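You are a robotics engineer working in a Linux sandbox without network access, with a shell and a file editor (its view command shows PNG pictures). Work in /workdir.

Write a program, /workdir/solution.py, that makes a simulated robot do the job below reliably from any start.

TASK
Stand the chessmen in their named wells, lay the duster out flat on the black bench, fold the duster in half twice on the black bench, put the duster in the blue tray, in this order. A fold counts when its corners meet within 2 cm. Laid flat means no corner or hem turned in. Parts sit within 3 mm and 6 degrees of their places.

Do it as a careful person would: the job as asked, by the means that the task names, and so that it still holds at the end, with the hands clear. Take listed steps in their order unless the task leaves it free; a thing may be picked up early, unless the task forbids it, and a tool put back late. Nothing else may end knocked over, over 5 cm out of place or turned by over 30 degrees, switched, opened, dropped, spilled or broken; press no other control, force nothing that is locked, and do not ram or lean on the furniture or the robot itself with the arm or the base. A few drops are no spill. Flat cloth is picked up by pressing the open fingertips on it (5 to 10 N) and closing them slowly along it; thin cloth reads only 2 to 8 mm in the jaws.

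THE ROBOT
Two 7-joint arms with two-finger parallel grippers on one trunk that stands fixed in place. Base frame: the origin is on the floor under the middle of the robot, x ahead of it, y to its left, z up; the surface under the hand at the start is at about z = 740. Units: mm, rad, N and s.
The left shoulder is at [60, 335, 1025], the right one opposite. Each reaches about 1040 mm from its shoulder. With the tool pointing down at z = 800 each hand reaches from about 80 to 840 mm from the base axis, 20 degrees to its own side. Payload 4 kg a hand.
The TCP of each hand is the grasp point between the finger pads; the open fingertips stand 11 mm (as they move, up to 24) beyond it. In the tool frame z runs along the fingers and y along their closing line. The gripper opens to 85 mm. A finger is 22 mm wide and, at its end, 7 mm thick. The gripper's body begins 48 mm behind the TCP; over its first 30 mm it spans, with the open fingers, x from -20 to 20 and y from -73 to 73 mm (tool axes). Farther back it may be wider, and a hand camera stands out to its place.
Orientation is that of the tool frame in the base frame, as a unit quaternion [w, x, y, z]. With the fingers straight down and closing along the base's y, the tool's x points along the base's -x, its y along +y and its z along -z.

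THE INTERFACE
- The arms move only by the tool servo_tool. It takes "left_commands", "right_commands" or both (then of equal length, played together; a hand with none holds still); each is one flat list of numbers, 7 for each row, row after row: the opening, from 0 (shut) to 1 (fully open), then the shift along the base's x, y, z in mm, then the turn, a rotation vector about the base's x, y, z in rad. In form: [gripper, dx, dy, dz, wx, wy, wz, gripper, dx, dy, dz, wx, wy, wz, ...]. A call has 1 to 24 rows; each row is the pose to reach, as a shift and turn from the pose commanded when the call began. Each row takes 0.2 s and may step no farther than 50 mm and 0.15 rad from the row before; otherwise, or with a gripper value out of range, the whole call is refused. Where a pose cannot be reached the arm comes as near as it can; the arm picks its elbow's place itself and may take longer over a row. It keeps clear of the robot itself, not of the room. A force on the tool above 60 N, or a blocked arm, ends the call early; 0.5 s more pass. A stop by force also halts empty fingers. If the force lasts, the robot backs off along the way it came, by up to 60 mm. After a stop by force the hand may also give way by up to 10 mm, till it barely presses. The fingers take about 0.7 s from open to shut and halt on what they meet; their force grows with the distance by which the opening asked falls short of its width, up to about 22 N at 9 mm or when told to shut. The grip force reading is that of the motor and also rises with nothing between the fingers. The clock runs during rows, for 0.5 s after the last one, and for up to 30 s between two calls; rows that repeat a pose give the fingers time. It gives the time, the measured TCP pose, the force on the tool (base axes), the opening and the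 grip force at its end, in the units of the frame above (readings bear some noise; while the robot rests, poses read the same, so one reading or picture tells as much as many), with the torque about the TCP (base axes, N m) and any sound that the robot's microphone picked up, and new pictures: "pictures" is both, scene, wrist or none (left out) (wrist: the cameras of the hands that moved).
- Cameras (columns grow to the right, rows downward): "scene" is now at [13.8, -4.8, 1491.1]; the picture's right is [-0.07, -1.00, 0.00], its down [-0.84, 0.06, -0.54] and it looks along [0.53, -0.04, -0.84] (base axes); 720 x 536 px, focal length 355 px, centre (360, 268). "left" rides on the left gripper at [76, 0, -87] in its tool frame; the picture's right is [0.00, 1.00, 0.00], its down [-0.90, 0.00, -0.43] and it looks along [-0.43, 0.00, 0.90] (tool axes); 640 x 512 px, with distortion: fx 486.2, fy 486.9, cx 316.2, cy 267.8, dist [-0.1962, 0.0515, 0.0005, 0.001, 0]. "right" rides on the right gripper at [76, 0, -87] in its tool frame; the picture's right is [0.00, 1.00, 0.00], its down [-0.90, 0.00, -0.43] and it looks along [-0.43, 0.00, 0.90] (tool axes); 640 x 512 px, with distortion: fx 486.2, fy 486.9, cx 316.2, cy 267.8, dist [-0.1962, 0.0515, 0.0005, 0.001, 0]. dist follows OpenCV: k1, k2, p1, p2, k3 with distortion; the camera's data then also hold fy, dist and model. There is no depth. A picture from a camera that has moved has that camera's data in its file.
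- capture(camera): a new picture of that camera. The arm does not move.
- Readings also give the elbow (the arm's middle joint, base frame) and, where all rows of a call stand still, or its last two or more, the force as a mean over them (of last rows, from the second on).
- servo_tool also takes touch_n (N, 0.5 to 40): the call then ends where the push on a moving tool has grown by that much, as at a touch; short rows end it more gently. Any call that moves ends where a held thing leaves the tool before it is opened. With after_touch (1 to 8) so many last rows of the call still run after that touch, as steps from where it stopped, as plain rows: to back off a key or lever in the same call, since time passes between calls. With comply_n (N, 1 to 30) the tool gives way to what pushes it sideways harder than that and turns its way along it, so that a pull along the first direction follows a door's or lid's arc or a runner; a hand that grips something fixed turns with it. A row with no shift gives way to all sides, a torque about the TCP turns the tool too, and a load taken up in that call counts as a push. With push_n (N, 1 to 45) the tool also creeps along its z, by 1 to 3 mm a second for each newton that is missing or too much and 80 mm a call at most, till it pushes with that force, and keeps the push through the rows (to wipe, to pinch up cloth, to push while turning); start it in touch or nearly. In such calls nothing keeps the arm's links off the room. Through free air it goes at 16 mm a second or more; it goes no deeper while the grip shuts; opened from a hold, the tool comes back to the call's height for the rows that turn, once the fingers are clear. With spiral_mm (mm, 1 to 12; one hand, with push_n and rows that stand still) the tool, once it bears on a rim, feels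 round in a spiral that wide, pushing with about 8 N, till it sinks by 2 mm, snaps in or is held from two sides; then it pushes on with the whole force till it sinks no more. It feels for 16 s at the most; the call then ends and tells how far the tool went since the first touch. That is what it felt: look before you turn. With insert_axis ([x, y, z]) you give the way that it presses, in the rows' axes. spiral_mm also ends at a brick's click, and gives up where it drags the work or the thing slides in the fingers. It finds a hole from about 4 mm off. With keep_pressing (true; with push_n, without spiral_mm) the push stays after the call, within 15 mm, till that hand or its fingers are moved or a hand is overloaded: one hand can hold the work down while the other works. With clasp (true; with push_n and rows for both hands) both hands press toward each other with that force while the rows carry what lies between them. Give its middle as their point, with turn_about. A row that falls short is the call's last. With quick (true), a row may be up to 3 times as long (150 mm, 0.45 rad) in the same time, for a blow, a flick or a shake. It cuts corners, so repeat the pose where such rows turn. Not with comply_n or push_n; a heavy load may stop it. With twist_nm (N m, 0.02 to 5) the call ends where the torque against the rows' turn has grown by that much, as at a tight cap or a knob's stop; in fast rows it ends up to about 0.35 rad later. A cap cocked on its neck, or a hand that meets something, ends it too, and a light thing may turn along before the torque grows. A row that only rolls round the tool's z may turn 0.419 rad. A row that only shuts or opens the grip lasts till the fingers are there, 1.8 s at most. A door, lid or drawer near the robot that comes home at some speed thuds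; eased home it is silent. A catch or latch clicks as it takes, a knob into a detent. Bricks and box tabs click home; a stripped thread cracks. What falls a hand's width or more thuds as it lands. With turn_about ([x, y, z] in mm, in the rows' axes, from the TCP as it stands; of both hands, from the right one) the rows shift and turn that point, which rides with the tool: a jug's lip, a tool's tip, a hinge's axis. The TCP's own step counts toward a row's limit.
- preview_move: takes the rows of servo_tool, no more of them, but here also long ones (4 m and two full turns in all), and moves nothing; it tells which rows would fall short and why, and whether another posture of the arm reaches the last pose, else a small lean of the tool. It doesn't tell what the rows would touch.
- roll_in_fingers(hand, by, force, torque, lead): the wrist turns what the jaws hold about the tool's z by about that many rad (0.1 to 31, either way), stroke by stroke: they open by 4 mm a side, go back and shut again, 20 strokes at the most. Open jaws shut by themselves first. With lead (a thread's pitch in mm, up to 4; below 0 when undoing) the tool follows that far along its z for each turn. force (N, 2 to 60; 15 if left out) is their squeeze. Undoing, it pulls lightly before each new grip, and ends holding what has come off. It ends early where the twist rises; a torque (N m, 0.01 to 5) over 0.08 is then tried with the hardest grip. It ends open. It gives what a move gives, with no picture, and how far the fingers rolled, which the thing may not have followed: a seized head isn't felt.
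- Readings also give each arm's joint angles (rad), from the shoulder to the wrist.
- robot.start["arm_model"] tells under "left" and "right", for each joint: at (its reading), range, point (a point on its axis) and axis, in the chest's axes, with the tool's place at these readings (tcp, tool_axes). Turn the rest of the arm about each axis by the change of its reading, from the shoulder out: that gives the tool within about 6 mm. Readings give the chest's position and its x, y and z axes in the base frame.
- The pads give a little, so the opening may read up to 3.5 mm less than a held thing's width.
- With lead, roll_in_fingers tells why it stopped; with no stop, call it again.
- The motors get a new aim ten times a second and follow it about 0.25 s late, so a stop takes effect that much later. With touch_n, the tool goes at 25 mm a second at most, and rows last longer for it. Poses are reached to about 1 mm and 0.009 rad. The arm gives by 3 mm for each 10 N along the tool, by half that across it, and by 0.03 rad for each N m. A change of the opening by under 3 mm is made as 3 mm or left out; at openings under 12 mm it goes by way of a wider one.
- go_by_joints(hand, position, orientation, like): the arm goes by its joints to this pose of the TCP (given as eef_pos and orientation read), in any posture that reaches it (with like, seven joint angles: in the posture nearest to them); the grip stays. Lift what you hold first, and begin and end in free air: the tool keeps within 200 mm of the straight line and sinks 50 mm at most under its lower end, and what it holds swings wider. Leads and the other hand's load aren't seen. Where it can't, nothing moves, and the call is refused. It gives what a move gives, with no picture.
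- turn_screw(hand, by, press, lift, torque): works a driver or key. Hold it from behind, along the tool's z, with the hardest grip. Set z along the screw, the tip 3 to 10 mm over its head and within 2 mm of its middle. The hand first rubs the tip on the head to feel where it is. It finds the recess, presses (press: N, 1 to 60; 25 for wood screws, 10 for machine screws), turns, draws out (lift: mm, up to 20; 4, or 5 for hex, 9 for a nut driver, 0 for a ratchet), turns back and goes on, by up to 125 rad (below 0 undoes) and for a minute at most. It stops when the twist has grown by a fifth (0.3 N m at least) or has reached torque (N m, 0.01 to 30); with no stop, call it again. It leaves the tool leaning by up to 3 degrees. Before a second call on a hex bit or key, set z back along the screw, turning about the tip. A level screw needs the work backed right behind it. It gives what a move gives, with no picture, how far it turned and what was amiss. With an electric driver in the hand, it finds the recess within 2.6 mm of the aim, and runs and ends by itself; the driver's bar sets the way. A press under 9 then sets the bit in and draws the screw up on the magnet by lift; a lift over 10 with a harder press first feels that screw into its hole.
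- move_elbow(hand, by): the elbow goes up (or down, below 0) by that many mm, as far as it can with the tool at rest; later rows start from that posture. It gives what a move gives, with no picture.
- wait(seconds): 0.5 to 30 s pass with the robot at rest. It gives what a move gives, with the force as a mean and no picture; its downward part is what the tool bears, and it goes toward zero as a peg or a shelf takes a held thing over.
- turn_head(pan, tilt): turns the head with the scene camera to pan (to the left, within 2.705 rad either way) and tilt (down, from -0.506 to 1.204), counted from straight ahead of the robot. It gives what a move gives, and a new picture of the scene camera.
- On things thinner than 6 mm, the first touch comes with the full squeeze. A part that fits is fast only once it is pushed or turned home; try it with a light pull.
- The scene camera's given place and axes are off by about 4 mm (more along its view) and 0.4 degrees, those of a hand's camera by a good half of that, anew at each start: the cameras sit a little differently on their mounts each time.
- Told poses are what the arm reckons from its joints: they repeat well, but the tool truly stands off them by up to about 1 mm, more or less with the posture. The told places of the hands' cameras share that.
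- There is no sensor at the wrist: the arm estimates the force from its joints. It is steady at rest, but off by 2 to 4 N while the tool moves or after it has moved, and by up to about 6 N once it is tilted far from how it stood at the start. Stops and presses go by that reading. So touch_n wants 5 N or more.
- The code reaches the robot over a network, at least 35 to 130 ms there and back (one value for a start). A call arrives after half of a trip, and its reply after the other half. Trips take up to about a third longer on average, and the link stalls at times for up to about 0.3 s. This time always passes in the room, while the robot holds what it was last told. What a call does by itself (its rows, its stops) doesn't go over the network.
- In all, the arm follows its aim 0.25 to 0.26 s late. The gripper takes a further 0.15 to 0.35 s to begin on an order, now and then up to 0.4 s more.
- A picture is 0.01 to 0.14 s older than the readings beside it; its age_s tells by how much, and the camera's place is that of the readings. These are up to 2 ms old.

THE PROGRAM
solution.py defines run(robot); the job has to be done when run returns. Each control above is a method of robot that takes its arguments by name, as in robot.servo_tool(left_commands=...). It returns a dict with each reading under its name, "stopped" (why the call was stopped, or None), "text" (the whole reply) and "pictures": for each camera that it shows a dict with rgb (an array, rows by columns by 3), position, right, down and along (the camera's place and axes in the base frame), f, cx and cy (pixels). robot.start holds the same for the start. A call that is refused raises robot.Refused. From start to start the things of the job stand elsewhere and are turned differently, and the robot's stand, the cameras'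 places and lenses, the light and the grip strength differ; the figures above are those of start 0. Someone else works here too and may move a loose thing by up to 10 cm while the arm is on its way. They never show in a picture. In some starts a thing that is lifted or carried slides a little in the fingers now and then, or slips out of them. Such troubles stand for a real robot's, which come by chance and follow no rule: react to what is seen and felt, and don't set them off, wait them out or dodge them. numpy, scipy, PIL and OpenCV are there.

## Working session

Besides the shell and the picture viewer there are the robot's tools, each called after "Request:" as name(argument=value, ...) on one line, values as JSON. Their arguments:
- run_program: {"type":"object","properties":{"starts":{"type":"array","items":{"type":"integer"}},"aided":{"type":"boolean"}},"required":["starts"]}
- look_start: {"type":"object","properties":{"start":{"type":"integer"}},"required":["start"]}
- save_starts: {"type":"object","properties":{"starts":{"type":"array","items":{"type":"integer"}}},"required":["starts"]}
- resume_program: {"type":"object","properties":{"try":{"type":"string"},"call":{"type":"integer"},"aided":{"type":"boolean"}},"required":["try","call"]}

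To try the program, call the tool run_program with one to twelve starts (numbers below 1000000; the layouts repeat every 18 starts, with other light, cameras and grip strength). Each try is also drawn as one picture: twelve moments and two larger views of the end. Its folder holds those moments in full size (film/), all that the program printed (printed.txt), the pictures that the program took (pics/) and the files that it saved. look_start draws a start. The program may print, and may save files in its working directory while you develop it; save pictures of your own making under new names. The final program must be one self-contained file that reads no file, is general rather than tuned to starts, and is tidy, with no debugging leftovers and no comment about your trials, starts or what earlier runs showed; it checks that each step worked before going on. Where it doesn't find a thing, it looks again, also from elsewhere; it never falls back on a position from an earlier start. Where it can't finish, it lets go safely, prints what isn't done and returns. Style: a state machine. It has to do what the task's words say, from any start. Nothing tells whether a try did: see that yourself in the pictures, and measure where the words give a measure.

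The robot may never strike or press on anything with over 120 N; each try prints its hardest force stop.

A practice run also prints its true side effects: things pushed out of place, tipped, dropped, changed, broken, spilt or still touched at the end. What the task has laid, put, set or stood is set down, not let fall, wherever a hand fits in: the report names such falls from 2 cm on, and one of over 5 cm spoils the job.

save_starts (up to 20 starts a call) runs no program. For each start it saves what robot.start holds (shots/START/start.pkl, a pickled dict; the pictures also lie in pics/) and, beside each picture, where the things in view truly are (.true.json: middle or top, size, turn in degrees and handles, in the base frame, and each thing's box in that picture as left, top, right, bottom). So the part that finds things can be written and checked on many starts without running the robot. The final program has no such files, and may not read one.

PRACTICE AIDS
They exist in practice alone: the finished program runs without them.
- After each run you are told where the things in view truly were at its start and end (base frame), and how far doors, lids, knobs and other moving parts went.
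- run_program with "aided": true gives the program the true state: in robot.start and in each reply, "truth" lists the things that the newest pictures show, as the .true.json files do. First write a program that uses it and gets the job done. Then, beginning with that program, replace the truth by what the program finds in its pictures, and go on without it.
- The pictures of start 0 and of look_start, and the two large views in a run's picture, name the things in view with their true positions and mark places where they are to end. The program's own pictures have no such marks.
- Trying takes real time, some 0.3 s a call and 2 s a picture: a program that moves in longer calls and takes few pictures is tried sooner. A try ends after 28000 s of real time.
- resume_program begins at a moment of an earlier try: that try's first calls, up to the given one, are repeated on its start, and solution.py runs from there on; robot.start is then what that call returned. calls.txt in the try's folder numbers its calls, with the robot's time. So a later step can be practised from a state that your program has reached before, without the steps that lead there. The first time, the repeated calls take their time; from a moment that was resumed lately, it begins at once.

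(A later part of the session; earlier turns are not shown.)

```bash
cd /workdir; sed -n 284,304p src/m_clothjob.py; cat src/g_hand.py; cat dev/dbg.py
```

```text
                          for pair in zip(choice[0][3], choice[1][3]))
                cost += np.inf if gap < 110 else max(150 - gap, 0) / 30
            best = min(best, (cost, choice), key=lambda option: option[0])
        for hold, (_, yaw, angle, _) in zip(carry.holds, best[1]):
            hold.yaw, hold.turn = yaw, angle
        return best[0]

    def glide(self, ways, step=30.0):
        """Moves the hands in step through their waypoints (position, frame)."""
        paths = {arm: [(arm.grip, arm.position, arm.frame)] for arm in ways}
        for goals in zip(*ways.values()):
            legs = [(path, goal - path[-1][1], rotvec_of(frame @ path[-1][2].T))
                    for path, (goal, frame) in zip(paths.values(), goals)]
            count = int(np.ceil(max(max(np.linalg.norm(shift) / step, np.linalg.norm(rotvec) / 0.13, 1)
                                    for _, shift, rotvec in legs)))
            for path, shift, rotvec in legs:
                grip, position, frame = path[-1]
                path += [(grip, position + t * shift, turn(t * rotvec) @ frame)
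                         for t in np.arange(1, count + 1) / count]
        self.body.play({arm: path[1:] for arm, path in paths.items()}, tolerance=14)


# ---------------------------------------------------------------- the hand's shape

def finger_boxes(opening):
    """Boxes (low and high corner, tool frame) around the pads, fingers and their links."""
    tip, pad = fingertip_reach(opening), opening / 2
    one_side = [((-11, pad, tip - 38), (11, pad + 7.5, tip)),
                ((-8, pad, tip - 38), (8, pad + 13, tip - 5)),
                ((-18, max(pad - 6, 0), tip - 44), (18, pad + 24, tip - 37)),
                ((-18, max(pad - 6, 0), tip - 52), (18, pad + 32, tip - 44)),
                ((-20, max(pad - 20, 0), tip - 60), (20, min(pad + 36, 74), tip - 52)),
                ((-20, max(pad - 20, 0), tip - 68), (20, min(pad + 40, 74), tip - 60)),
                ((-20, 0, tip - 78), (20, min(pad + 46, 74), tip - 68)),
                ((-20, 0, -100), (20, 63 + 0.12 * opening, tip - 78))]
    other_side = [((a[0], -b[1], a[2]), (b[0], -a[1], b[2])) for a, b in one_side]
    return np.array(one_side + other_side, float)


WRIST_BOXES = np.array([((-38, -38, -150), (38, 38, -85)), ((-52, -20, -128), (0, 20, -80)),
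                        ((30, -24, -128), (100, 24, -76)), ((0, -48, -195), (90, 48, -125)),
                        ((-48, -48, -360), (48, 48, -150))], float)


def hand_boxes(opening):
    return np.concatenate([finger_boxes(opening), WRIST_BOXES])


def hand_clearance(position, frame, opening, points):
    """The least distance from the hand to any of the points."""
    local = (points - position) @ frame
    local = local[(np.abs(local[:, :2]).max(1) < 140) & (local[:, 2] < 65)]
    if len(local) == 0:
        return 40.0
    boxes = hand_boxes(opening)
    outside = np.maximum(np.maximum(boxes[:, 0] - local[:, None], local[:, None] - boxes[:, 1]), 0)
    return min(float(np.sqrt((outside ** 2).sum(2).min())), 40.0)


def hand_corners(position, frame, boxes):
    return [position + block(*box.T) @ frame.T for box in boxes]


def lowest_point(position, frame, opening):
    boxes = hand_boxes(opening)
    return position[2] + np.minimum(boxes[:, 0] * frame[2], boxes[:, 1] * frame[2]).sum(1).min()


def fingers_in(view, arm):
    """The pixels of a hand's own camera that its fingers cover."""
    parts = hand_corners(arm.position, arm.frame, finger_boxes(max(arm.opening, 0))[[0, 1, 2, 3, 8, 9, 10, 11]])
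    return grow(silhouette(view, parts), 8)


def arms_in(view, arms):
    """The pixels that these arms cover in the view of a camera that they do not carry."""
    parts = []
    for arm in arms:
        joints = [arm.shoulder - 170 * UP, arm.shoulder, arm.reading('elbow'),
                  arm.position - WRIST_TO_TCP * arm.frame[:, 2]]
        for a, b in zip(joints, joints[1:]):
            parts += [ball(62, a + t * (b - a)) for t in np.linspace(0, 1, 12)]
        parts += hand_corners(arm.position, arm.frame, hand_boxes(arm.opening))
    ahead = [part for part in parts if ((part - view.position) @ view.axes[:, 2]).min() > 10]
    return grow(silhouette(view, ahead), 3)


# ---------------------------------------------------------------- the other things on the bench

LEAFLET_WIDTH, LEAFLET_DEPTH, LEAFLET_HEIGHT = 420.0, 195.0, 265.0
BENCH_PLAN = Plan((150, -860), (1150, 860), 4.0)


def white_mask(view, hidden):
    """Bright, nearly colourless pixels."""
    colours, pale = channels(view), paleness(view)
    under = view.sample(pale, at_height(BENCH_PLAN.points[40:130, 110:320], BENCH_Z))
    return (pale > np.median(under) + 0.45) & (colours.min(0) > 0.68 * colours.max(0)) & ~hidden


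class Leaflet:
    """The tent card at the back of the bench, given by the ends of its front foot."""

    def __init__(self, right_end, left_end):
        along = unit(left_end - right_end)
        spare = max(LEAFLET_WIDTH - np.linalg.norm(left_end - right_end), 0) + 5
        start, back = right_end - spare * along, -left_of(along)
        length = np.linalg.norm(left_end - right_end) + 2 * spare
        u, v = np.meshgrid(np.linspace(0, length, 36), np.linspace(0, LEAFLET_DEPTH, 41))
        rise = LEAFLET_HEIGHT * (1 - np.abs(2 * v / LEAFLET_DEPTH - 1))
        sheet = at_height(start + u[..., None] * along + v[..., None] * back, BENCH_Z + rise)
        self.points = sheet.reshape(-1, 3)
        self.solid = sheet[::20, ::35].reshape(-1, 3)


def find_leaflet(view, hidden):
    """Finds the straight front foot of the largest white thing."""
    white = cleaned(white_mask(view, hidden), 40)
    face = BENCH_PLAN.of(view, white) > 0.5
    face = cv2.morphologyEx(face.astype(np.uint8), cv2.MORPH_CLOSE, np.ones((5, 5))) > 0
    face[:75] = False
    found = blobs(face, 1500)
    if not found:
        return None
    columns = np.unique(found[0][:, 0])
    foot = BENCH_PLAN.places([(c, found[0][found[0][:, 0] == c, 1].min()) for c in columns])
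    lines = [np.abs((foot - a) @ left_of(unit(b - a))) < 5
             for a, b in itertools.combinations(foot[::5], 2) if abs(bearing(b - a) - np.pi / 2) < 0.8]
    if not lines:
        return None
    on_line = foot[max(lines, key=np.sum)]
    return Leaflet(on_line[0], on_line[-1])


def red_spots(view, mask):
    """Rough places of the red things in a mask; a long blob gives one for each end."""
    spots = []
    for pixels in blobs(mask, 12):
        places = view.on_plane(pixels, BENCH_Z + 25)[:, :2]
        area = len(pixels) * (np.linalg.norm(view.on_plane(pixels[0], BENCH_Z) - view.position) / view.f) ** 2
        if area > 250 and 150 < places[:, 0].mean() < 900 and abs(places[:, 1].mean()) < 800:
            spots.append(places.mean(0))
    return spots


# ---- DEV ONLY
import time as _time, json as _json
_T0=_time.time()
def log(*a):
    print(*[np.round(v,1).tolist() if isinstance(v,np.ndarray) else (round(float(v),2) if isinstance(v,(float,np.floating)) else v) for v in a],flush=True)
def brief(arm,tag=''):
    r=arm.body.readings; log(tag,'t',r['t'],arm.name[0],arm.position,'F',arm.reading('contact_force'),'o',arm.opening,'g',arm.reading('grip_force'),(r['stopped'] or '')[:40],'rt',round(_time.time()-_T0))
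def truth(body,name='duster',cam='scene'):
    if cam: body.look(cam)
    out=[t for t in body.readings.get('truth',[]) if t['name']==name]
    if name=='duster':
        if not out: return None
        t=out[0]; log('duster',np.array(t['own_corners']).astype(int).tolist(),'open',t['lies_open'],'top',t['top_z'],'t',body.readings['t'],'rt',round(_time.time()-_T0)); return np.array(t['own_corners'],float)
    return out
def loadpic(path):
    path=path[:-4] if path.endswith('.png') else path
    d=_json.load(open(path+'.json')); d['rgb']=cv2.imread(path+'.png')[:,:,::-1].copy(); return d
def crop(path,size=90,out=450):
    v=View(loadpic(path)); bl=blobs(yellow_mask(v))
    if not bl: return cv2.resize(v.rgb,(out,out))
    c=((bl[0].min(0)+bl[0].max(0))/2).astype(int); size=max(size,int(np.ptp(bl[0],axis=0).max()/2+10))
    im=cv2.copyMakeBorder(v.rgb,500,500,500,500,cv2.BORDER_CONSTANT)[c[1]+500-size:c[1]+500+size,c[0]+500-size:c[0]+500+size]
    im=cv2.resize(im,(out,out),interpolation=cv2.INTER_CUBIC); p=path.split('/'); cv2.putText(im,p[-3][-7:]+' '+p[-1][:5],(3,14),0,.5,(0,255,0),1); return im
def sheet(ims,cols=4,out='pics/m.png'):
    ims=list(ims)
    while len(ims)%cols: ims.append(ims[0]*0)
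    cv2.imwrite(out,np.vstack([np.hstack(ims[i:i+cols]) for i in range(0,len(ims),cols)])[:,:,::-1])
import pickle as _pickle
_LOG=[]; _N=[0]
def flog(*a):
    if not _LOG: _LOG.append(open('log.txt','w'))
    print(*[np.round(v,1).tolist() if isinstance(v,np.ndarray) else (round(float(v),2) if isinstance(v,(float,np.floating)) else v) for v in a],file=_LOG[0],flush=True)
def true_duster(body):
    t=[t for t in body.readings.get('truth') or [] if t['name']=='duster']
    return t[0] if t else None
_TR=[]
def trace(body,control,arguments):
    if not _TR: _TR.append(open('trace.txt','w')); _TR.append(0)
    _TR[1]+=1; r=body.readings; f=lambda k,n=0:' '.join(f'{v:.{n}f}' for v in np.atleast_1d(r.get(k,0)))
    print(_TR[1],f"{r['t']:.1f}",control[:7],*[f'{k}={v}' for k,v in arguments.items() if 'comm' not in k and np.isscalar(v)],*[f"|{a[0]} {f(a+'_eef_pos',1)} F {f(a+'_contact_force',1)} o {f(a+'_opening',1)} q {f(a+'_joint angles',1)}" for a in ('left','right')],(r.get('stopped') or '')[:70],file=_TR[0],flush=True)
def draw_shape(shape,views,C=None,marks=(),half=220):
    p=Plan(shape.centre-half,shape.centre+half+.5,1.); H=shape.plan.value(shape.height,p.points); M=shape.covers(p.points)
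    v=views[0]; im=v.sample(v.rgb,at_height(p.points,CLOTH_Z+ndimage.gaussian_filter(H,3)*M)).astype(np.uint8)
    col=cv2.applyColorMap(np.clip(np.sqrt((np.maximum(H,-1)+1)/45)*255,0,255).astype(np.uint8),cv2.COLORMAP_TURBO)[...,::-1]*M[...,None]
    out=[]
    for k,im in enumerate((im,col)):
        im=im[::-1,::-1].astype(np.uint8).copy(); Q=lambda q:tuple(int(v) for v in np.array(im.shape[1::-1])-1-np.round(p.pixels(q)))
        if C is not None:
            for c in C: cv2.circle(im,Q(c),5,(0,255,0) if c[2]<745 else (255,255,255),1)
        if k:
            for t in shape.tips()[:6]: cv2.putText(im,f'{t.doubt:.0f}',Q(t.place-14*t.inward-[5,-5]),0,.55,(255,255,255),2)
        else: cv2.putText(im,f'c {shape.centre[0]:.0f},{shape.centre[1]:.0f} a{shape.area/SIDE**2:.2f}',(4,2*half-6),0,.5,(255,255,255),1)
        out.append(im[:2*half,:2*half])
    return np.vstack(out)
def dump(job,centre):
    views,hidden=job.last_views
    t=true_duster(job.body); C=np.array(t['own_corners']) if t else None; s=job.shape
    flog('scan',_N[0],'area',s.area/SIDE**2,'floor',s.floor,'true',t and t['lies_open'],C,'t',job.body.readings['t'],'rt',_time.time()-_T0)
    for tip in s.tips()[:6]: flog('   tip',tip.place,tip.doubt,np.round(tip.marks,2).tolist(),'true' if C is not None and np.linalg.norm(C-at_height(tip.place,741),axis=1).min()<7 else '')
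    cv2.imwrite(f'scan{_N[0]:02d}.png',draw_shape(s,views,C)[:,:,::-1])
    _pickle.dump(dict(centre=centre,truth=t,views=[dict(jpg=cv2.imencode('.jpg',v.rgb,[1,97])[1],valid=np.packbits(v.valid),hidden=np.packbits(h),f=v.f,centre=v.centre,position=v.position,axes=v.axes) for v,h in zip(views,hidden)]),open(f'scan{_N[0]:02d}.pkl','wb')); _N[0]+=1
def load_scan(path):
    d=_pickle.load(open(path,'rb')); views=[]; hidden=[]
    for q in d['views']:
        v=View.__new__(View); v.rgb=cv2.imdecode(q['jpg'],1); sh=v.rgb.shape[:2]; un=lambda a:np.unpackbits(a)[:sh[0]*sh[1]].reshape(sh)>0
        v.valid=un(q['valid']); v.f,v.centre,v.position,v.axes=q['f'],q['centre'],q['position'],q['axes']; views.append(v); hidden.append(un(q['hidden']))
    return views,hidden,d['centre'],d['truth']
def SNAP(job,txt,arm=None): pass
def dump_views(name,views,hidden,**more):
    _pickle.dump(dict(centre=more,truth=None,views=[dict(jpg=cv2.imencode('.jpg',v.rgb,[1,97])[1],valid=np.packbits(v.valid),hidden=np.packbits(h),f=v.f,centre=v.centre,position=v.position,axes=v.axes) for v,h in zip(views,hidden)]),open(name,'wb'))
def setback_log(job,e):
    import traceback
    flog('SETBACK',repr(e),'t',job.body.readings['t'],'call',_TR and _TR[1])
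    if not isinstance(e,Setback): flog(traceback.format_exc()); raise SystemExit(traceback.format_exc()[-700:])
    for t in job.body.readings.get('truth') or []:
        if t['name'].startswith('red') and t.get('tilt'): flog('   true',t)
def run_pics(run,cam='left'):
    """call number -> picture path"""
    import glob,re
    calls=[int(l.split()[0]) for l in open(f'runs/{run}/trace.txt') if f'camera={cam}' in l]
    files=[f for f in sorted(glob.glob(f'runs/{run}/pics/*_{cam}.png'),key=lambda f:int(f.split('/')[-1].split('_')[0])) if '/000_' not in f]
    return dict(zip(calls,files))
def run_view(run,call,cam='left',err=None):
    """view, and an arm stand-in, from a finished run"""
    import types
    pic=loadpic(run_pics(run,cam)[call]); v=View(pic,err)
    l=[l for l in open(f'runs/{run}/trace.txt') if l.split()[0]==str(call)][0].split('|')[1 if cam=='left' else 2].split()
    C=np.array([[0,1,0],[-.902,0,-.431],[-.431,0,.902]]).T
    arm=types.SimpleNamespace(position=np.array(l[1:4],float),opening=float(l[l.index('o')+1]),frame=Rotation.from_matrix(v.told[1]@C.T).as_matrix())
    return v,arm
def overlay(red,man,size=300,gain=1.):
    v=red.view; px=v.project(man.place(man.rim(v))); c=((px.min(0)+px.max(0))/2).astype(int); s=int(np.ptp(px,axis=0).max()/2+15)
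    im=np.clip(v.rgb*gain,0,255).astype(np.uint8); im[~red.clear]//=2
    cut=lambda a:cv2.resize(cv2.copyMakeBorder(a,400,400,400,400,0)[c[1]+400-s:c[1]+400+s,c[0]+400-s:c[0]+400+s],(size,size),interpolation=cv2.INTER_CUBIC)
    im=cut(im); m=cut(red.distance)<0; im[m^ndimage.binary_erosion(m)]=(0,160,255)
    for p in (px-c+s+.5)*size/2/s: cv2.circle(im,tuple(int(x) for x in p),1,(0,255,0),-1)
    return im
def hold_log(job,man,seen,deep):
    arm=job.left; T=[t for t in job.body.readings.get('truth') or [] if t['name']=='red '+man.kind.name.lower()]
    t=min(T,key=lambda t:np.linalg.norm(t['centre']-man.middle)) if T else None
    flog('  in hand',_TR[1],man.kind.name,(seen.position-man.position)@arm.frame,seen.misfit,seen.swelling,'deep',(deep.position-man.position)@arm.frame,deep.misfit,'o',arm.opening,'TRUE',*(((t['centre']-arm.position)@arm.frame,(t['centre']-seen.middle)@arm.frame,t['tilt']) if t else ()))
import builtins as _b
def print(*a,**k):
    if not k and a and str(a[0]).startswith(('Setback in','Letting')): return flog(*a) if a[0].startswith('Let') else None
    _b.print(*a,**k)
def save_state(job,state):
    f=lambda a:None if a is None else np.round(np.array(a,float),5).tolist()
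    d=dict(call=_TR and _TR[1],state=state.__name__,front=f(job.front),stand=f(job.stand and job.stand.pose),tray=f(job.tray and job.tray.pose),labels=job.labels and list(job.labels),seated=[int(w) for w in job.seated],
        lane=job.lane and f([*job.lane.pose,job.lane.front,job.lane.back]),creases=f(job.creases),expected=f(job.expected),leaflet=job.leaflet and f(job.leaflet.solid[:2,:2]),mount={k:f(v) for k,v in job.body.mount_errors.items()})
    open('states.txt','a').write(_json.dumps(d)+'\n')
def restore(robot,d):
    job=Job(robot); job.front=d['front']; job.stand=Stand(*d['stand']); job.tray=Tray(*d['tray']); job.labels=d['labels']; job.seated=set(d['seated'])
    if d['lane']: job.lane=Plate(*d['lane'][:3]); job.lane.front,job.lane.back=d['lane'][3:]
    job.creases=[np.array(c) for c in d['creases']]; job.expected=np.array(d['expected']); job.body.mount_errors={k:np.array(v) for k,v in d['mount'].items()}
    if d['leaflet']: job.leaflet=Leaflet(*np.array(d['leaflet']))
    for a in job.body.arms:
        if a.opening<8: a.grip=0.0
    return job
```

```bash
cd /workdir; python3 dev/brief.py 061 1400; ls dev/*.py | tr '\n' ' '
```

```text
start0 19 21 !take:rook is not where it was 193! find@347 21 c+ 22 c+ 40 cc- !spread:there is no room to lay the duster down 322! find@517 32 cc- 40 40 cc+ 43 cc- 44 44 CC- 42 41 cc- 39 39 cc- 34 cc- 35 cc+ 51 50 CC- 50 CH+ 83 CC- 85 cc+ 86 CH- 90 CH+ 82 CC- 99 CC- 101u1.8 CC- 100 hh+ 84 HC- 90 HC+ 91 cc- 78 cc- 69 CC+ 71 HC-
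start8 17 25 find@341 24 cc+ 27 27 cc- 61 60 CC+ 95 CC- 99 CC+ 103u0.7 F1(11)u0.7 F2(12)u0.8 SQ(12)u1.3 SQ(33) c+ 25 c+ 20 19 c+ 29 CH- 49 49 CC+ 84 CC- 104u0.6 F1(7)u0.5 F2(35) c+ 31 cc- 34 34 cc+ 37 37 CH+ 51 51 CH+ 53 53 cc- 80 CC+ 91 CC- 102u1.0 F1(9)u0.5 F2(30)u1.4
start19 21 find@287 21 cc- 35 35 cc+ 45 45 HC- 79 HC- 95 CC+ 101u1.4 CC- 102u0.9 F1(38)u1.8 CC- 103u0.7 F1(12)u0.4 F2(13)u0.8 SQ(20)u1.1 SQ(21)u1.1 SQ(21)u1.1 SQ(19)u1.1 c+ 38 cc- 54 CC+ 97 CC+ 100u1.9 CC- 103u1.1 CC- 102u1.1 CC- 103u1.3 CC- 101u1.4 CC- 103u0.7 F1(9)u0.7 F2(20)u1.5 SQ(10) c+ 37
start23 20 find@282 20 cc- 35 34 HC+ 47 47 CH- 57 CH- 95 CC+ 103u0.6 F1(7)u0.5 F2(18)u1.4 SQ(8)u0.9 TRAY(14)u1.1 TRAY(12)u1.0
start30 24 find@270 24 cc- !spread:there is no room to lay the duster down 237! find@349 20 cc- !spread:there is no room to lay the duster down 274! find@418 26 c+ 35 cc+ !spread:left : out of reach 329! find@551 15 c+ 17 17 c+ 26 c+ 28 c+ 33 cc+ !spread:left : out of reach 466! find@834 22 c+ 33 c+ 31 c+ 30 cc- 35 34 cc+ 32 32 c+ 24 c+ 25 c+ 19 c+ 32 HH- 72 hh- !spread:there is no room to lay the duster down 794! find@1475 23 cc- !spread:there is no room to lay the duster down 846! find@1564 27 cc- !spread:there is no room to lay the duster down 889! find@1644 23 cc- !spread:there is no room to lay the duster down 931! find@1723 25
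start33 21 21 find@312 21 c+ 29 cc+ 33 33 cc- 72 cc- 83 HC- 94 CC- 103u0.5 F1(1)u0.4 F2(15)u0.9 SQ(7)u0.5 TRAY(5)u0.5
start34 18 find@261 17 c+ 27 cc- 50 49 CH+ 76 CC- 99 CC+ 102u0.9 F1(7)u0.3 F2(8)u0.8 SQ(9)u1.1 SQ(5)u0.7 TRAY(7)u0.8
start40 18 19 !carry:; the commanded pose is now the measured one 160! !carry:; the commanded pose is now the measured one 179! 19 find@408 19 h+ 34 cc- !spread:there is no room to lay the duster down 352! find@554 31 cc+ 31 29 cc- 89 CC+ 88 CC+ 101u1.7 CC- 103u1.0 F1(6)u0.7 F2(57) c+ 24 c+ 30 cc- 35 35 cc- 36 33 cc+ 43 43 cc- 44 43 cc- 47 47 CH- 41 41 CC+ 71 cc- 70 CC+ 100 CC- 103u0.8 F1(7)u0.6 F2(20)u1.6 SQ(35)u1.2 SQ(9)u2.0 c+ 24 c+
start42 20 find@276 20 cc- 32 31 cc+ 64 HC- 94 CC+ 101u1.5 CC- 102u0.5 F1(5)u0.5 F2(15)u1.1 SQ !square_up:fingers did not get all the layers 446! find@774 25u1.4 SQ !square_up:fingers did not get all the layers 474! find@832 25u1.5 SQ !square_up:fingers did not get all the layers 501! find@885 26u1.5 SQ !square_up:fingers did not get all the layers 528! find@939 26u1.5 c+ 39 cc+ 59 59 HH- 102u0.5 F1(11)u1.2 CC- 52 52 CH+ 53 cc- 40 cc- 56 52 HC+ 81 cc- 89 CC- 100 CC- 102u0.8 F1(21)u1.0 F2(46)
start43 18 find@285 18 c+ 31 cc- 43 HC+ 63 CC- 101u1.6 CC- 99 CC- 95 CC+ 101u1.3 CC- 100 CC- 98 HC- 100 CC- 104u1.1 CC- 99 CC- 104u1.0 CC- 100 CC- 98 HC- 96 CC- 102u1.2 CC- 97 CC- 103u1.1 CC- 99 CC- 103u1.2 CC- 102u1.1 CC- 103u1.0 F1(7)u0.4 F2(19)u0.9 SQ(8)u0.8 TRAY(8)u0.9
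start45 21 find@299 21 cc- 34 33 CH+ 69 68 CH+ 83 CC- 99 CC+ 103u0.8 F1(7)u0.8 F2(17)u1.3 SQ(8)u0.6 TRAY(8)u0.6
start46 19 31 !carry:stand is not where it was 224! find@367 31 cc- 32 32 cc+ 89 90 CH- 99 CC- 101u1.6 CC- 102u1.1 CC- 103u0.8 F1(8)u0.5 F2(15)u0.6 SQ(46) c+ 35 cc+ 47 46 CH- 80 CC+ 99 CC- 101u1.6 CC- 102u1.1 CC- 98 CC- 102u1.1 CC- 102u0.7 F1(6)u0.7 F2(24)u1.3 SQ !square_up:fingers did not get all the layers 902! find@1584 26u1.9 c+ 32 cc+ 51 cc- 45 43 CC+ 61 cc- 51 50 CC+
dev/bench_red.py dev/brief.py dev/cl.py dev/crops.py dev/dbg.py dev/e.py dev/e_batch.py dev/e_chess.py dev/e_drop.py dev/e_flat.py dev/e_fold.py dev/e_full.py dev/ed.py dev/f1s.py dev/f1shift.py dev/gaps.py dev/layouts.py dev/lib.py dev/lint.py dev/mont.py dev/moves.py dev/ridges.py dev/scans.py dev/seq.py dev/seq2.py dev/slides.py dev/snaps.py dev/t.py dev/t2.py dev/t3.py dev/t_arch.py dev/t_blue.py dev/t_face.py dev/t_face2.py dev/t_flat.py dev/t_flat2.py dev/t_fold.py dev/t_gain.py dev/t_laid.py dev/t_near.py dev/t_off.py dev/t_one.py dev/t_pieces.py dev/t_pinch.py dev/t_plan.py dev/t_plan2.py dev/t_scan.py dev/t_stand.py dev/t_two.py dev/t_zero.py dev/tips.py dev/wr.py dev/x.py dev/x14.py dev/x4.py dev/x7.py dev/x8.py dev/x9.py dev/xf.py dev/xlib.py dev/zoom.py 
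```

```bash
cd /workdir; grep -n -B12 -A8 "out of reach" runs/061_start30/log.txt | grep -v "tip " | cut -c1-260 | head -60; sed -n 322,336p runs/061_start30/trace.txt | cut -c1-260
```

```text
243-  untidy 0 [0.15, 17.36, 3.55, 4.66, 6.03, 3.3, 72.51] [294.7, 102.0, 239.2, 164.8]
244-STATE spread t 500.6 rt 981.02
245- spread 12.27 3.96 cc+ ([262.0, -180.0], 5.4) ([488.0, -236.0], 10.0)
246-  elbow left [131.0, 54.0, 1333.9] [152.1, 65.8, 1339.0] [182.3, 82.6, 1338.9]
247-  elbow right [252.0, -217.0, 1381.9] [252.0, -217.0, 1381.9] [265.9, -268.4, 1386.1]
248-  moved? 0.0 147915
249-  pinched left [297.7, -161.4] 56 2.5
250-  pinched right [490.9, -196.0] 56 2.0
251-short left [321.6, -163.7, 973.6] [531.2, -85.9, 1146.1] [-1.8, -16.9, -70.7] [1.2, 0.7, 0.3, 1.2, -0.2, 1.3, -1.4] None
252:SETBACK Setback('the left hand did not arrive: out of reach') t 523.7 call 329
253-short left [321.5, -164.3, 992.9] [255.3, -73.5, 794.0] [0.1, 0.1, -0.0] [1.2, 0.6, 0.3, 1.1, -0.2, 1.4, -1.4] None
254:Letting go on the spot: the left hand did not arrive: out of reach.
255-STATE find_duster t 551.4 rt 1156.92
256-stand seen [561.0, 93.0, 1.5] 0.5
257-red 0 8 spots []
258-tray view [440.3, -427.6, 0.0] 1.0 133
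259-lane [416.0, -166.0, 0.0] 0.0 -204.0 224.63 2.02
260-STATE examine t 575.6 rt 1182.11
261-scan by left 0.58
262-scan 5 area 0.15 floor 0.0 true 0.16 [[423.0, -128.0, 741.0], [412.0, -172.0, 741.0], [501.0, -162.0, 741.0], [465.0, -284.0, 741.0]] t 587.0 rt 1196.72
--
336-  untidy 0 [3.19, 20.87, 2.84, 3.14, 7.12, 3.17, 74.91] [63.4, 207.5, 185.4, 328.1]
337-STATE spread t 793.0 rt 1914.77
338- spread 9.79 3.95 cc+ ([253.0, -164.0], 3.0) ([491.0, -252.0], 9.9)
339-  elbow right [235.2, -168.0, 1371.7] [241.9, -218.8, 1387.0] [256.5, -278.8, 1393.1]
340-  moved? 0.0 68666
341-  pinched left [293.2, -166.0] 56 2.5
342-  pinched right [475.5, -214.8] 56 3.6
343-short left [311.9, -167.0, 987.0] [531.2, -81.6, 1146.1] [-5.7, -15.5, -40.1] [1.0, 0.6, -0.2, 1.1, 0.1, 1.4, -1.1] None
344:SETBACK Setback('the left hand did not arrive: out of reach') t 811.1 call 466
345-short left [311.9, -167.0, 993.2] [254.3, -66.2, 794.0] [0.1, -0.2, -0.0] [1.0, 0.6, -0.2, 1.1, 0.1, 1.4, -1.1] None
346:Letting go on the spot: the left hand did not arrive: out of reach.
347-STATE find_duster t 833.6 rt 2062.89
348-stand seen [561.0, 93.0, 1.5] 0.49
349-red 0 8 spots []
350-tray view [439.9, -428.1, 0.0] 1.0 133
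351-lane [416.0, -166.0, 0.0] 0.0 -204.0 224.63 2.0
352-STATE examine t 859.0 rt 2091.94
353-scan by left 0.7
354-scan 11 area 0.22 floor 0.0 true 0.24 [[513.0, -207.0, 741.0], [478.0, -225.0, 741.0], [388.0, -221.0, 741.0], [516.0, -147.0, 741.0]] t 870.3 rt 2107.28
322 512.2 move_el hand=right by=150 |l 298.3 -161.0 869.8 F 0.1 0.6 -0.9 o 56.0 q 1.3 0.7 0.3 1.4 -0.2 1.0 -1.4 |r 490.3 -195.8 868.7 F 0.6 -1.9 1.3 o 56.8 q 0.6 0.6 0.4 1.8 -0.3 0.9 1.4 
323 512.2 capture camera=right |l 298.3 -161.0 869.8 F 0.1 0.6 -0.9 o 56.0 q 1.3 0.7 0.3 1.4 -0.2 1.0 -1.4 |r 490.3 -195.8 868.7 F 0.6 -1.9 1.3 o 56.8 q 0.6 0.6 0.4 1.8 -0.3 0.9 1.4 
324 513.5 servo_t |l 297.2 -161.1 794.6 F -0.1 0.0 -0.7 o 56.0 q 1.3 0.8 0.2 1.5 -0.2 0.9 -1.4 |r 491.4 -196.1 794.1 F -1.7 -1.0 1.0 o 56.8 q 0.5 0.7 0.3 1.8 -0.3 0.7 1.5 
325 515.5 servo_t |l 297.9 -161.2 764.9 F 0.6 0.0 0.0 o 56.0 q 1.2 0.9 0.2 1.5 -0.2 0.8 -1.4 |r 490.6 -196.3 765.9 F -0.8 -1.8 -1.2 o 56.0 q 0.5 0.7 0.3 1.9 -0.4 0.6 1.5 
326 517.7 servo_t push_n=7.0 |l 298.5 -162.9 760.5 F 0.1 0.5 6.6 o 56.8 q 1.2 0.9 0.2 1.5 -0.2 0.8 -1.4 |r 491.3 -196.1 762.4 F 0.5 -1.0 7.0 o 56.3 q 0.5 0.7 0.3 1.8 -0.4 0.6 1.5 
327 519.6 servo_t push_n=7.0 |l 315.7 -166.9 765.6 F 0.5 -1.5 8.6 o 3.1 q 1.2 0.9 0.2 1.4 -0.2 0.8 -1.4 |r 467.7 -191.1 768.7 F 3.8 -2.4 11.0 o 6.7 q 0.5 0.7 0.3 1.9 -0.4 0.5 1.5 
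328 521.2 servo_t |l 314.5 -164.3 789.4 F 0.8 -0.4 -2.2 o 2.5 q 1.2 0.9 0.2 1.4 -0.2 0.9 -1.4 |r 463.3 -191.3 792.9 F 1.1 -2.0 -1.0 o 2.0 q 0.5 0.6 0.3 1.9 -0.3 0.6 1.5 
329 523.7 servo_t |l 321.6 -163.7 973.6 F 1.2 0.4 0.7 o 2.5 q 1.2 0.7 0.3 1.2 -0.2 1.3 -1.4 |r 475.2 -196.7 1002.5 F 0.8 -1.2 0.0 o 2.0 q 0.6 0.4 0.4 1.6 -0.1 1.2 1.3 
330 525.3 servo_t |l 321.5 -164.3 992.9 F 0.5 1.1 -0.1 o 2.5 q 1.2 0.6 0.3 1.1 -0.2 1.4 -1.4 |r 474.8 -196.5 1014.2 F 1.1 -1.3 -0.5 o 2.0 q 0.4 0.3 0.2 1.6 -0.1 1.3 1.2 
331 534.8 servo_t touch_n=7 |l 323.0 -165.0 771.1 F 2.5 -0.4 6.4 o 2.5 q 1.2 0.9 0.2 1.4 -0.2 0.8 -1.4 |r 474.3 -196.4 1012.2 F -1.4 -0.6 -4.8 o 2.8 q 0.4 0.3 0.2 1.6 -0.1 1.3 1.2 
332 536.4 servo_t |l 323.1 -165.2 770.8 F -0.8 1.1 0.1 o 22.4 q 1.2 0.9 0.2 1.4 -0.2 0.8 -1.4 |r 475.1 -196.5 1014.0 F 0.1 -1.4 -1.5 o 2.5 q 0.4 0.3 0.2 1.6 -0.1 1.3 1.2 
333 546.8 servo_t touch_n=7 |l 323.1 -165.1 770.9 F -0.7 0.9 0.2 o 22.4 q 1.2 0.9 0.2 1.4 -0.2 0.8 -1.4 |r 475.9 -196.2 780.5 F 1.1 0.4 -1.0 o 2.5 q 0.4 0.7 0.1 1.9 -0.1 0.6 1.3 stopped in row 24 (right hand): the force on the tool changed by as mu
334 548.0 servo_t |l 323.2 -165.1 770.9 F -0.7 0.9 0.1 o 22.4 q 1.2 0.9 0.2 1.4 -0.2 0.8 -1.4 |r 475.1 -196.2 780.8 F 1.0 0.2 -1.1 o 22.4 q 0.4 0.7 0.1 1.9 -0.1 0.6 1.3 
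335 551.4 servo_t |l 262.3 -152.9 914.7 F 0.4 0.2 0.3 o 22.4 q 1.3 0.6 0.2 1.4 -0.1 1.1 -1.5 |r 535.0 -208.3 915.2 F 0.0 -2.4 0.5 o 22.4 q 0.4 0.5 0.2 1.6 -0.1 1.0 1.3 
336 556.8 servo_t |l 380.1 560.0 1060.3 F 0.1 -0.7 0.3 o 22.4 q -0.6 0.2 0.0 1.6 -0.0 1.4 2.2 |r 535.0 -208.4 915.1 F -0.5 -2.8 0.3 o 22.4 q 0.4 0.5 0.2 1.6 -0.1 1.0 1.3 
```

```bash
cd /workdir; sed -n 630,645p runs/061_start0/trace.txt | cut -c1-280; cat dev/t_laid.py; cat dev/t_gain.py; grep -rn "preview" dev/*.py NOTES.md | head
```

```text
630 1058.4 servo_t |l 324.8 -38.3 1144.0 F 0.1 -1.7 1.4 o 2.4 q 0.9 0.3 -0.1 1.1 0.0 1.7 0.7 |r 323.8 -266.1 1143.5 F 0.2 -0.8 -0.9 o 2.0 q 0.1 -0.1 -0.1 1.6 -0.0 1.6 -1.8 
631 1059.1 servo_t |l 324.9 -36.9 1144.6 F 0.8 -3.9 1.4 o 2.4 q 0.9 0.3 -0.1 1.1 0.0 1.7 0.7 |r 324.5 -268.3 1143.4 F 0.5 2.0 0.0 o 2.0 q 0.1 -0.1 -0.1 1.6 -0.0 1.6 -1.8 
632 1059.9 servo_t |l 324.7 -35.0 1144.8 F 1.2 -6.4 1.4 o 2.4 q 0.9 0.3 -0.1 1.1 0.0 1.7 0.7 |r 324.4 -269.7 1143.6 F 1.4 6.4 1.2 o 2.0 q 0.1 -0.1 -0.1 1.6 -0.0 1.6 -1.8 
633 1060.7 servo_t |l 323.9 -35.6 1144.1 F 0.8 -4.8 1.8 o 2.4 q 0.9 0.3 -0.1 1.1 0.0 1.7 0.7 |r 323.1 -268.4 1144.4 F 1.0 4.4 1.6 o 2.0 q 0.1 -0.1 -0.1 1.6 -0.0 1.6 -1.8 
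634 1064.0 servo_t quick=True |l 324.2 -35.7 1143.8 F 1.3 -5.5 1.0 o 2.4 q 0.9 0.3 -0.1 1.1 0.1 1.7 0.6 |r 323.1 -268.3 1144.1 F 1.5 2.9 -0.1 o 2.0 q 0.1 -0.1 -0.1 1.6 -0.0 1.6 -1.8 
635 1068.6 servo_t |l 251.4 -36.6 809.4 F -0.3 -4.0 1.7 o 2.4 q 1.0 0.6 -0.2 1.9 0.2 0.6 0.4 |r 254.4 -266.7 809.5 F -0.6 1.3 1.1 o 2.0 q 0.1 0.4 -0.3 2.4 0.2 0.6 -2.2 
636 1072.0 servo_t |l 556.5 -35.6 775.7 F 1.6 -3.0 3.7 o 2.4 q 0.6 1.0 -0.2 1.1 0.2 1.0 0.9 |r 555.5 -268.4 775.3 F -1.0 2.9 0.1 o 2.0 q -0.0 0.8 -0.2 1.7 0.3 0.7 -2.0 
637 1074.1 servo_t push_n=5.0 |l 556.1 -36.1 772.9 F 1.4 -2.9 4.0 o 2.4 q 0.6 1.0 -0.2 1.1 0.2 1.0 0.9 |r 555.6 -268.5 765.2 F -0.8 1.1 6.0 o 2.0 q -0.0 0.8 -0.2 1.7 0.3 0.7 -2.0 
638 1076.1 servo_t push_n=5.0 |l 600.1 -30.4 771.1 F -0.9 -4.6 2.1 o 48.0 q 0.5 1.1 -0.2 1.0 0.2 1.1 1.0 |r 599.5 -273.3 762.6 F -0.3 3.6 3.9 o 48.8 q -0.0 0.9 -0.2 1.5 0.2 0.8 -1.9 
639 1077.7 servo_t |l 599.0 -29.9 909.6 F 1.6 -5.4 0.5 o 48.0 q 0.5 0.9 -0.2 0.8 0.2 1.4 1.0 |r 599.6 -273.7 900.5 F -0.6 1.9 0.4 o 48.4 q -0.0 0.7 -0.3 1.4 0.2 1.1 -1.9 
640 1079.6 servo_t |l 569.6 32.7 930.8 F 3.3 2.4 3.8 o 48.0 q 0.4 0.7 -0.2 1.2 0.1 1.2 0.7 |r 590.8 -228.7 902.9 F 0.8 -2.7 0.1 o 85.2 q -0.0 0.7 -0.3 1.4 0.1 1.1 -1.8 stopped in row 5 (right hand): the force on the tool passed its limit 
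641 1083.6 servo_t |l 376.9 554.0 1060.0 F 0.6 -0.9 1.8 o 48.0 q -0.6 0.2 0.0 1.6 -0.0 1.4 2.2 |r 590.2 -226.3 903.1 F -0.1 -1.0 0.2 o 85.2 q -0.0 0.7 -0.3 1.4 0.1 1.1 -1.8 
642 1088.2 servo_t |l 376.8 554.1 1060.0 F 0.7 -0.1 1.5 o 48.0 q -0.6 0.2 0.0 1.6 -0.0 1.4 2.2 |r 414.7 -437.6 1034.5 F 1.1 -0.5 0.7 o 85.2 q -1.1 0.3 -1.1 1.7 0.3 1.3 1.0 
643 1089.6 servo_t |l 376.8 553.9 1060.1 F 0.6 0.0 1.4 o 48.0 q -0.6 0.2 0.0 1.6 -0.0 1.4 2.2 |r 379.9 -479.8 1060.4 F 0.1 -1.1 0.8 o 85.2 q -1.4 0.3 -1.3 1.7 0.3 1.4 1.6 
644 1093.7 go_by_j hand=right |l 376.8 553.8 1060.2 F 1.2 -0.3 1.8 o 48.0 q -0.6 0.2 0.0 1.6 -0.0 1.4 2.2 |r 379.6 -480.3 1060.1 F -0.2 -0.7 0.5 o 85.2 q -0.5 0.1 -0.0 1.7 0.0 1.3 2.0 
645 1094.8 turn_he pan=-0.08314123188844123 tilt=0.9999109566446079 |l 376.8 553.7 1060.3 F 1.2 -0.4 1.8 o 48.0 q -0.6 0.2 0.0 1.6 -0.0 1.4 2.2 |r 379.7 -480.0 1059.8 F -0.3 -0.7 0.5 o 85.2 q -0.5 0.1 -0.0 1.7 0.0 1.3 2.0 
import re,sys,glob,json,numpy as np
want=sys.argv[2]
for f in sorted(sum((glob.glob(f'runs/{r}_start*/log.txt') for r in sys.argv[1].split(',')),[])):
    st=None; out=[]
    for l in open(f):
        w=l.split()
        if not w: continue
        if w[0]=='STATE' and w[1]!='examine': st=w[1]; out=[]
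        if st!=want: continue
        if w[0]=='snap' and w[1] in('hang','laid'):
            C=np.array(json.loads(re.search(r'\[\[.*\]\]',l).group())); o=re.findall(r'\] ([0-9.]+)',l)
            out.append((w[1],C,o))
        if w[0]=='scan' and w[1]!='by' and len(out)==2:
            C=np.array(json.loads(re.search(r'\[\[.*\]\]',l).group()))
            f3=lambda v:' '.join(f'{x:4.0f}' for x in v-np.median(v))
            print(f'{f[5:8]}_{f[14:-8]:>2}:{w[1]:>2}',' '.join(out[0][2]),'hang z',f3(out[0][1][:,2]),'x',f3(out[0][1][:,0]),'y',f3(out[0][1][:,1]),'| laid x',f3(out[1][1][:,0]),'y',f3(out[1][1][:,1]),'| end x',f3(C[:,0]),'y',f3(C[:,1]),'z',' '.join(f'{z-740:.0f}' for z in C[:,2])); st=None
import re,sys,glob,json,numpy as np
rows=[]
for f in sorted(sum((glob.glob(f'runs/{r}_start*/log.txt') for r in sys.argv[1].split(',')),[])):
    T={}
    for l in open(f[:-7]+'trace.txt'):
        w=l.split()
        if 'push_n=5.0' in l:
            p=l.split('|'); T[float(w[1])]=[np.array(q.split()[1:4],float) for q in p[1:3]]
    seq=[]; area=None; cur=None; t=0; last=None
    for l in open(f):
        w=l.split()
        if not w: continue
        if w[0]=='STATE':
            t0,t=t,float(w[3])
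            if cur and 'rel' not in cur:
                ts=[k for k in T if t0<k<=t]; cur['rel']=[p[:2] for p in T[max(ts)] if p[2]<800] if ts else []
        if w[0]=='scan' and w[1]!='by':
            area=float(w[3])
            if cur: cur['after']=area
        if w[0]=='STATE' and w[1] not in('examine',): 
            if cur and 'after' in cur: seq.append(cur)
            last=cur; cur=None
        if w[0]=='spread':
            P=[np.array(eval(x)) for x in re.findall(r'\((\[.*?\]),',l)]; D=[float(x) for x in re.findall(r'\], ([0-9.]+)\)',l)]
            same=sum(any(np.linalg.norm(p-q)<75 for q in last.get('rel',[])) for p in P) if last else 0
            cur=dict(run=f[5:8]+'_'+f[14:-8],kind=w[3],cost=float(w[1]),before=area,same=same,D=D,o=[])
        if w[0]=='stretched' and cur: cur['o']=[float(w[3]),float(w[4])]; cur['w']=float(w[1])
        if w[0]=='pinched' and cur and len(cur['D'])==1: cur['o']=[float(w[-1])]
    for i,c in enumerate(seq):
        k=next((j for j in range(i,len(seq)) if seq[j]['after']>=.9),None); c['togo']=None if k is None else k-i
        rows.append(c)
R=[r for r in rows if r['before']<.7]
def show(name,S):
    if S: g=[r['togo'] for r in S if r['togo'] is not None]; print(f'{name:34} n={len(S):3} before {np.mean([r["before"] for r in S]):.2f} after {np.mean([r["after"] for r in S]):.2f} med {np.median([r["after"] for r in S]):.2f} P(>.6) {np.mean([r["after"]>.6 for r in S]):.2f} togo {np.mean(g) if g else -1:.1f} ({len(g)})')
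kind=lambda r:{'ch':'hc','CH':'HC'}.get(r['kind'][:-1],r['kind'][:-1])
for k in sorted({kind(r) for r in R}):
    for s in (0,1,2): show(f'{k} same={s}',[r for r in R if kind(r)==k and r['same']==s])
for s in '+-': show('cc'+s,[r for r in R if r['kind']=='cc'+s]); show('H'+s,[r for r in R if r['kind'][0].isupper() and r['kind'][-1]==s]); show('c'+s,[r for r in R if r['kind']=='c'+s])
for lo,hi in ((0,2.5),(2.5,3.1),(3.1,9)): show(f'two hands max o {lo}',[r for r in R if len(r['o'])==2 and lo<max(r['o'])<=hi]); show(f'one hand o {lo}',[r for r in R if len(r['o'])==1 and lo<max(r['o'])<=hi])
for lo,hi in ((-9,4),(4,7),(7,10),(10,13),(13,30)): show(f'cc cost {lo}',[r for r in R if kind(r)=='cc' and lo<r['cost']<=hi])
for lo,hi in ((0,3),(3,6),(6,9),(9,30)): show(f'c doubt {lo}',[r for r in R if kind(r)=='c' and lo<r['D'][0]<=hi])
for lo,hi in ((0,175),(175,200),(200,230),(230,400)): show(f'cc width {lo}',[r for r in R if kind(r)=='cc' and lo<r.get('w',0)<=hi])
dev/x.py:7:        print(robot.preview_move(left_commands=rows(goal,frame))['text'][:500])
dev/x7.py:16:    r=arm.body.robot.preview_move(**{arm.name+'_commands':[arm.grip/85,*map(float,pos-arm.position),*map(float,rotvec_of(f@arm.frame.T))]})
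```

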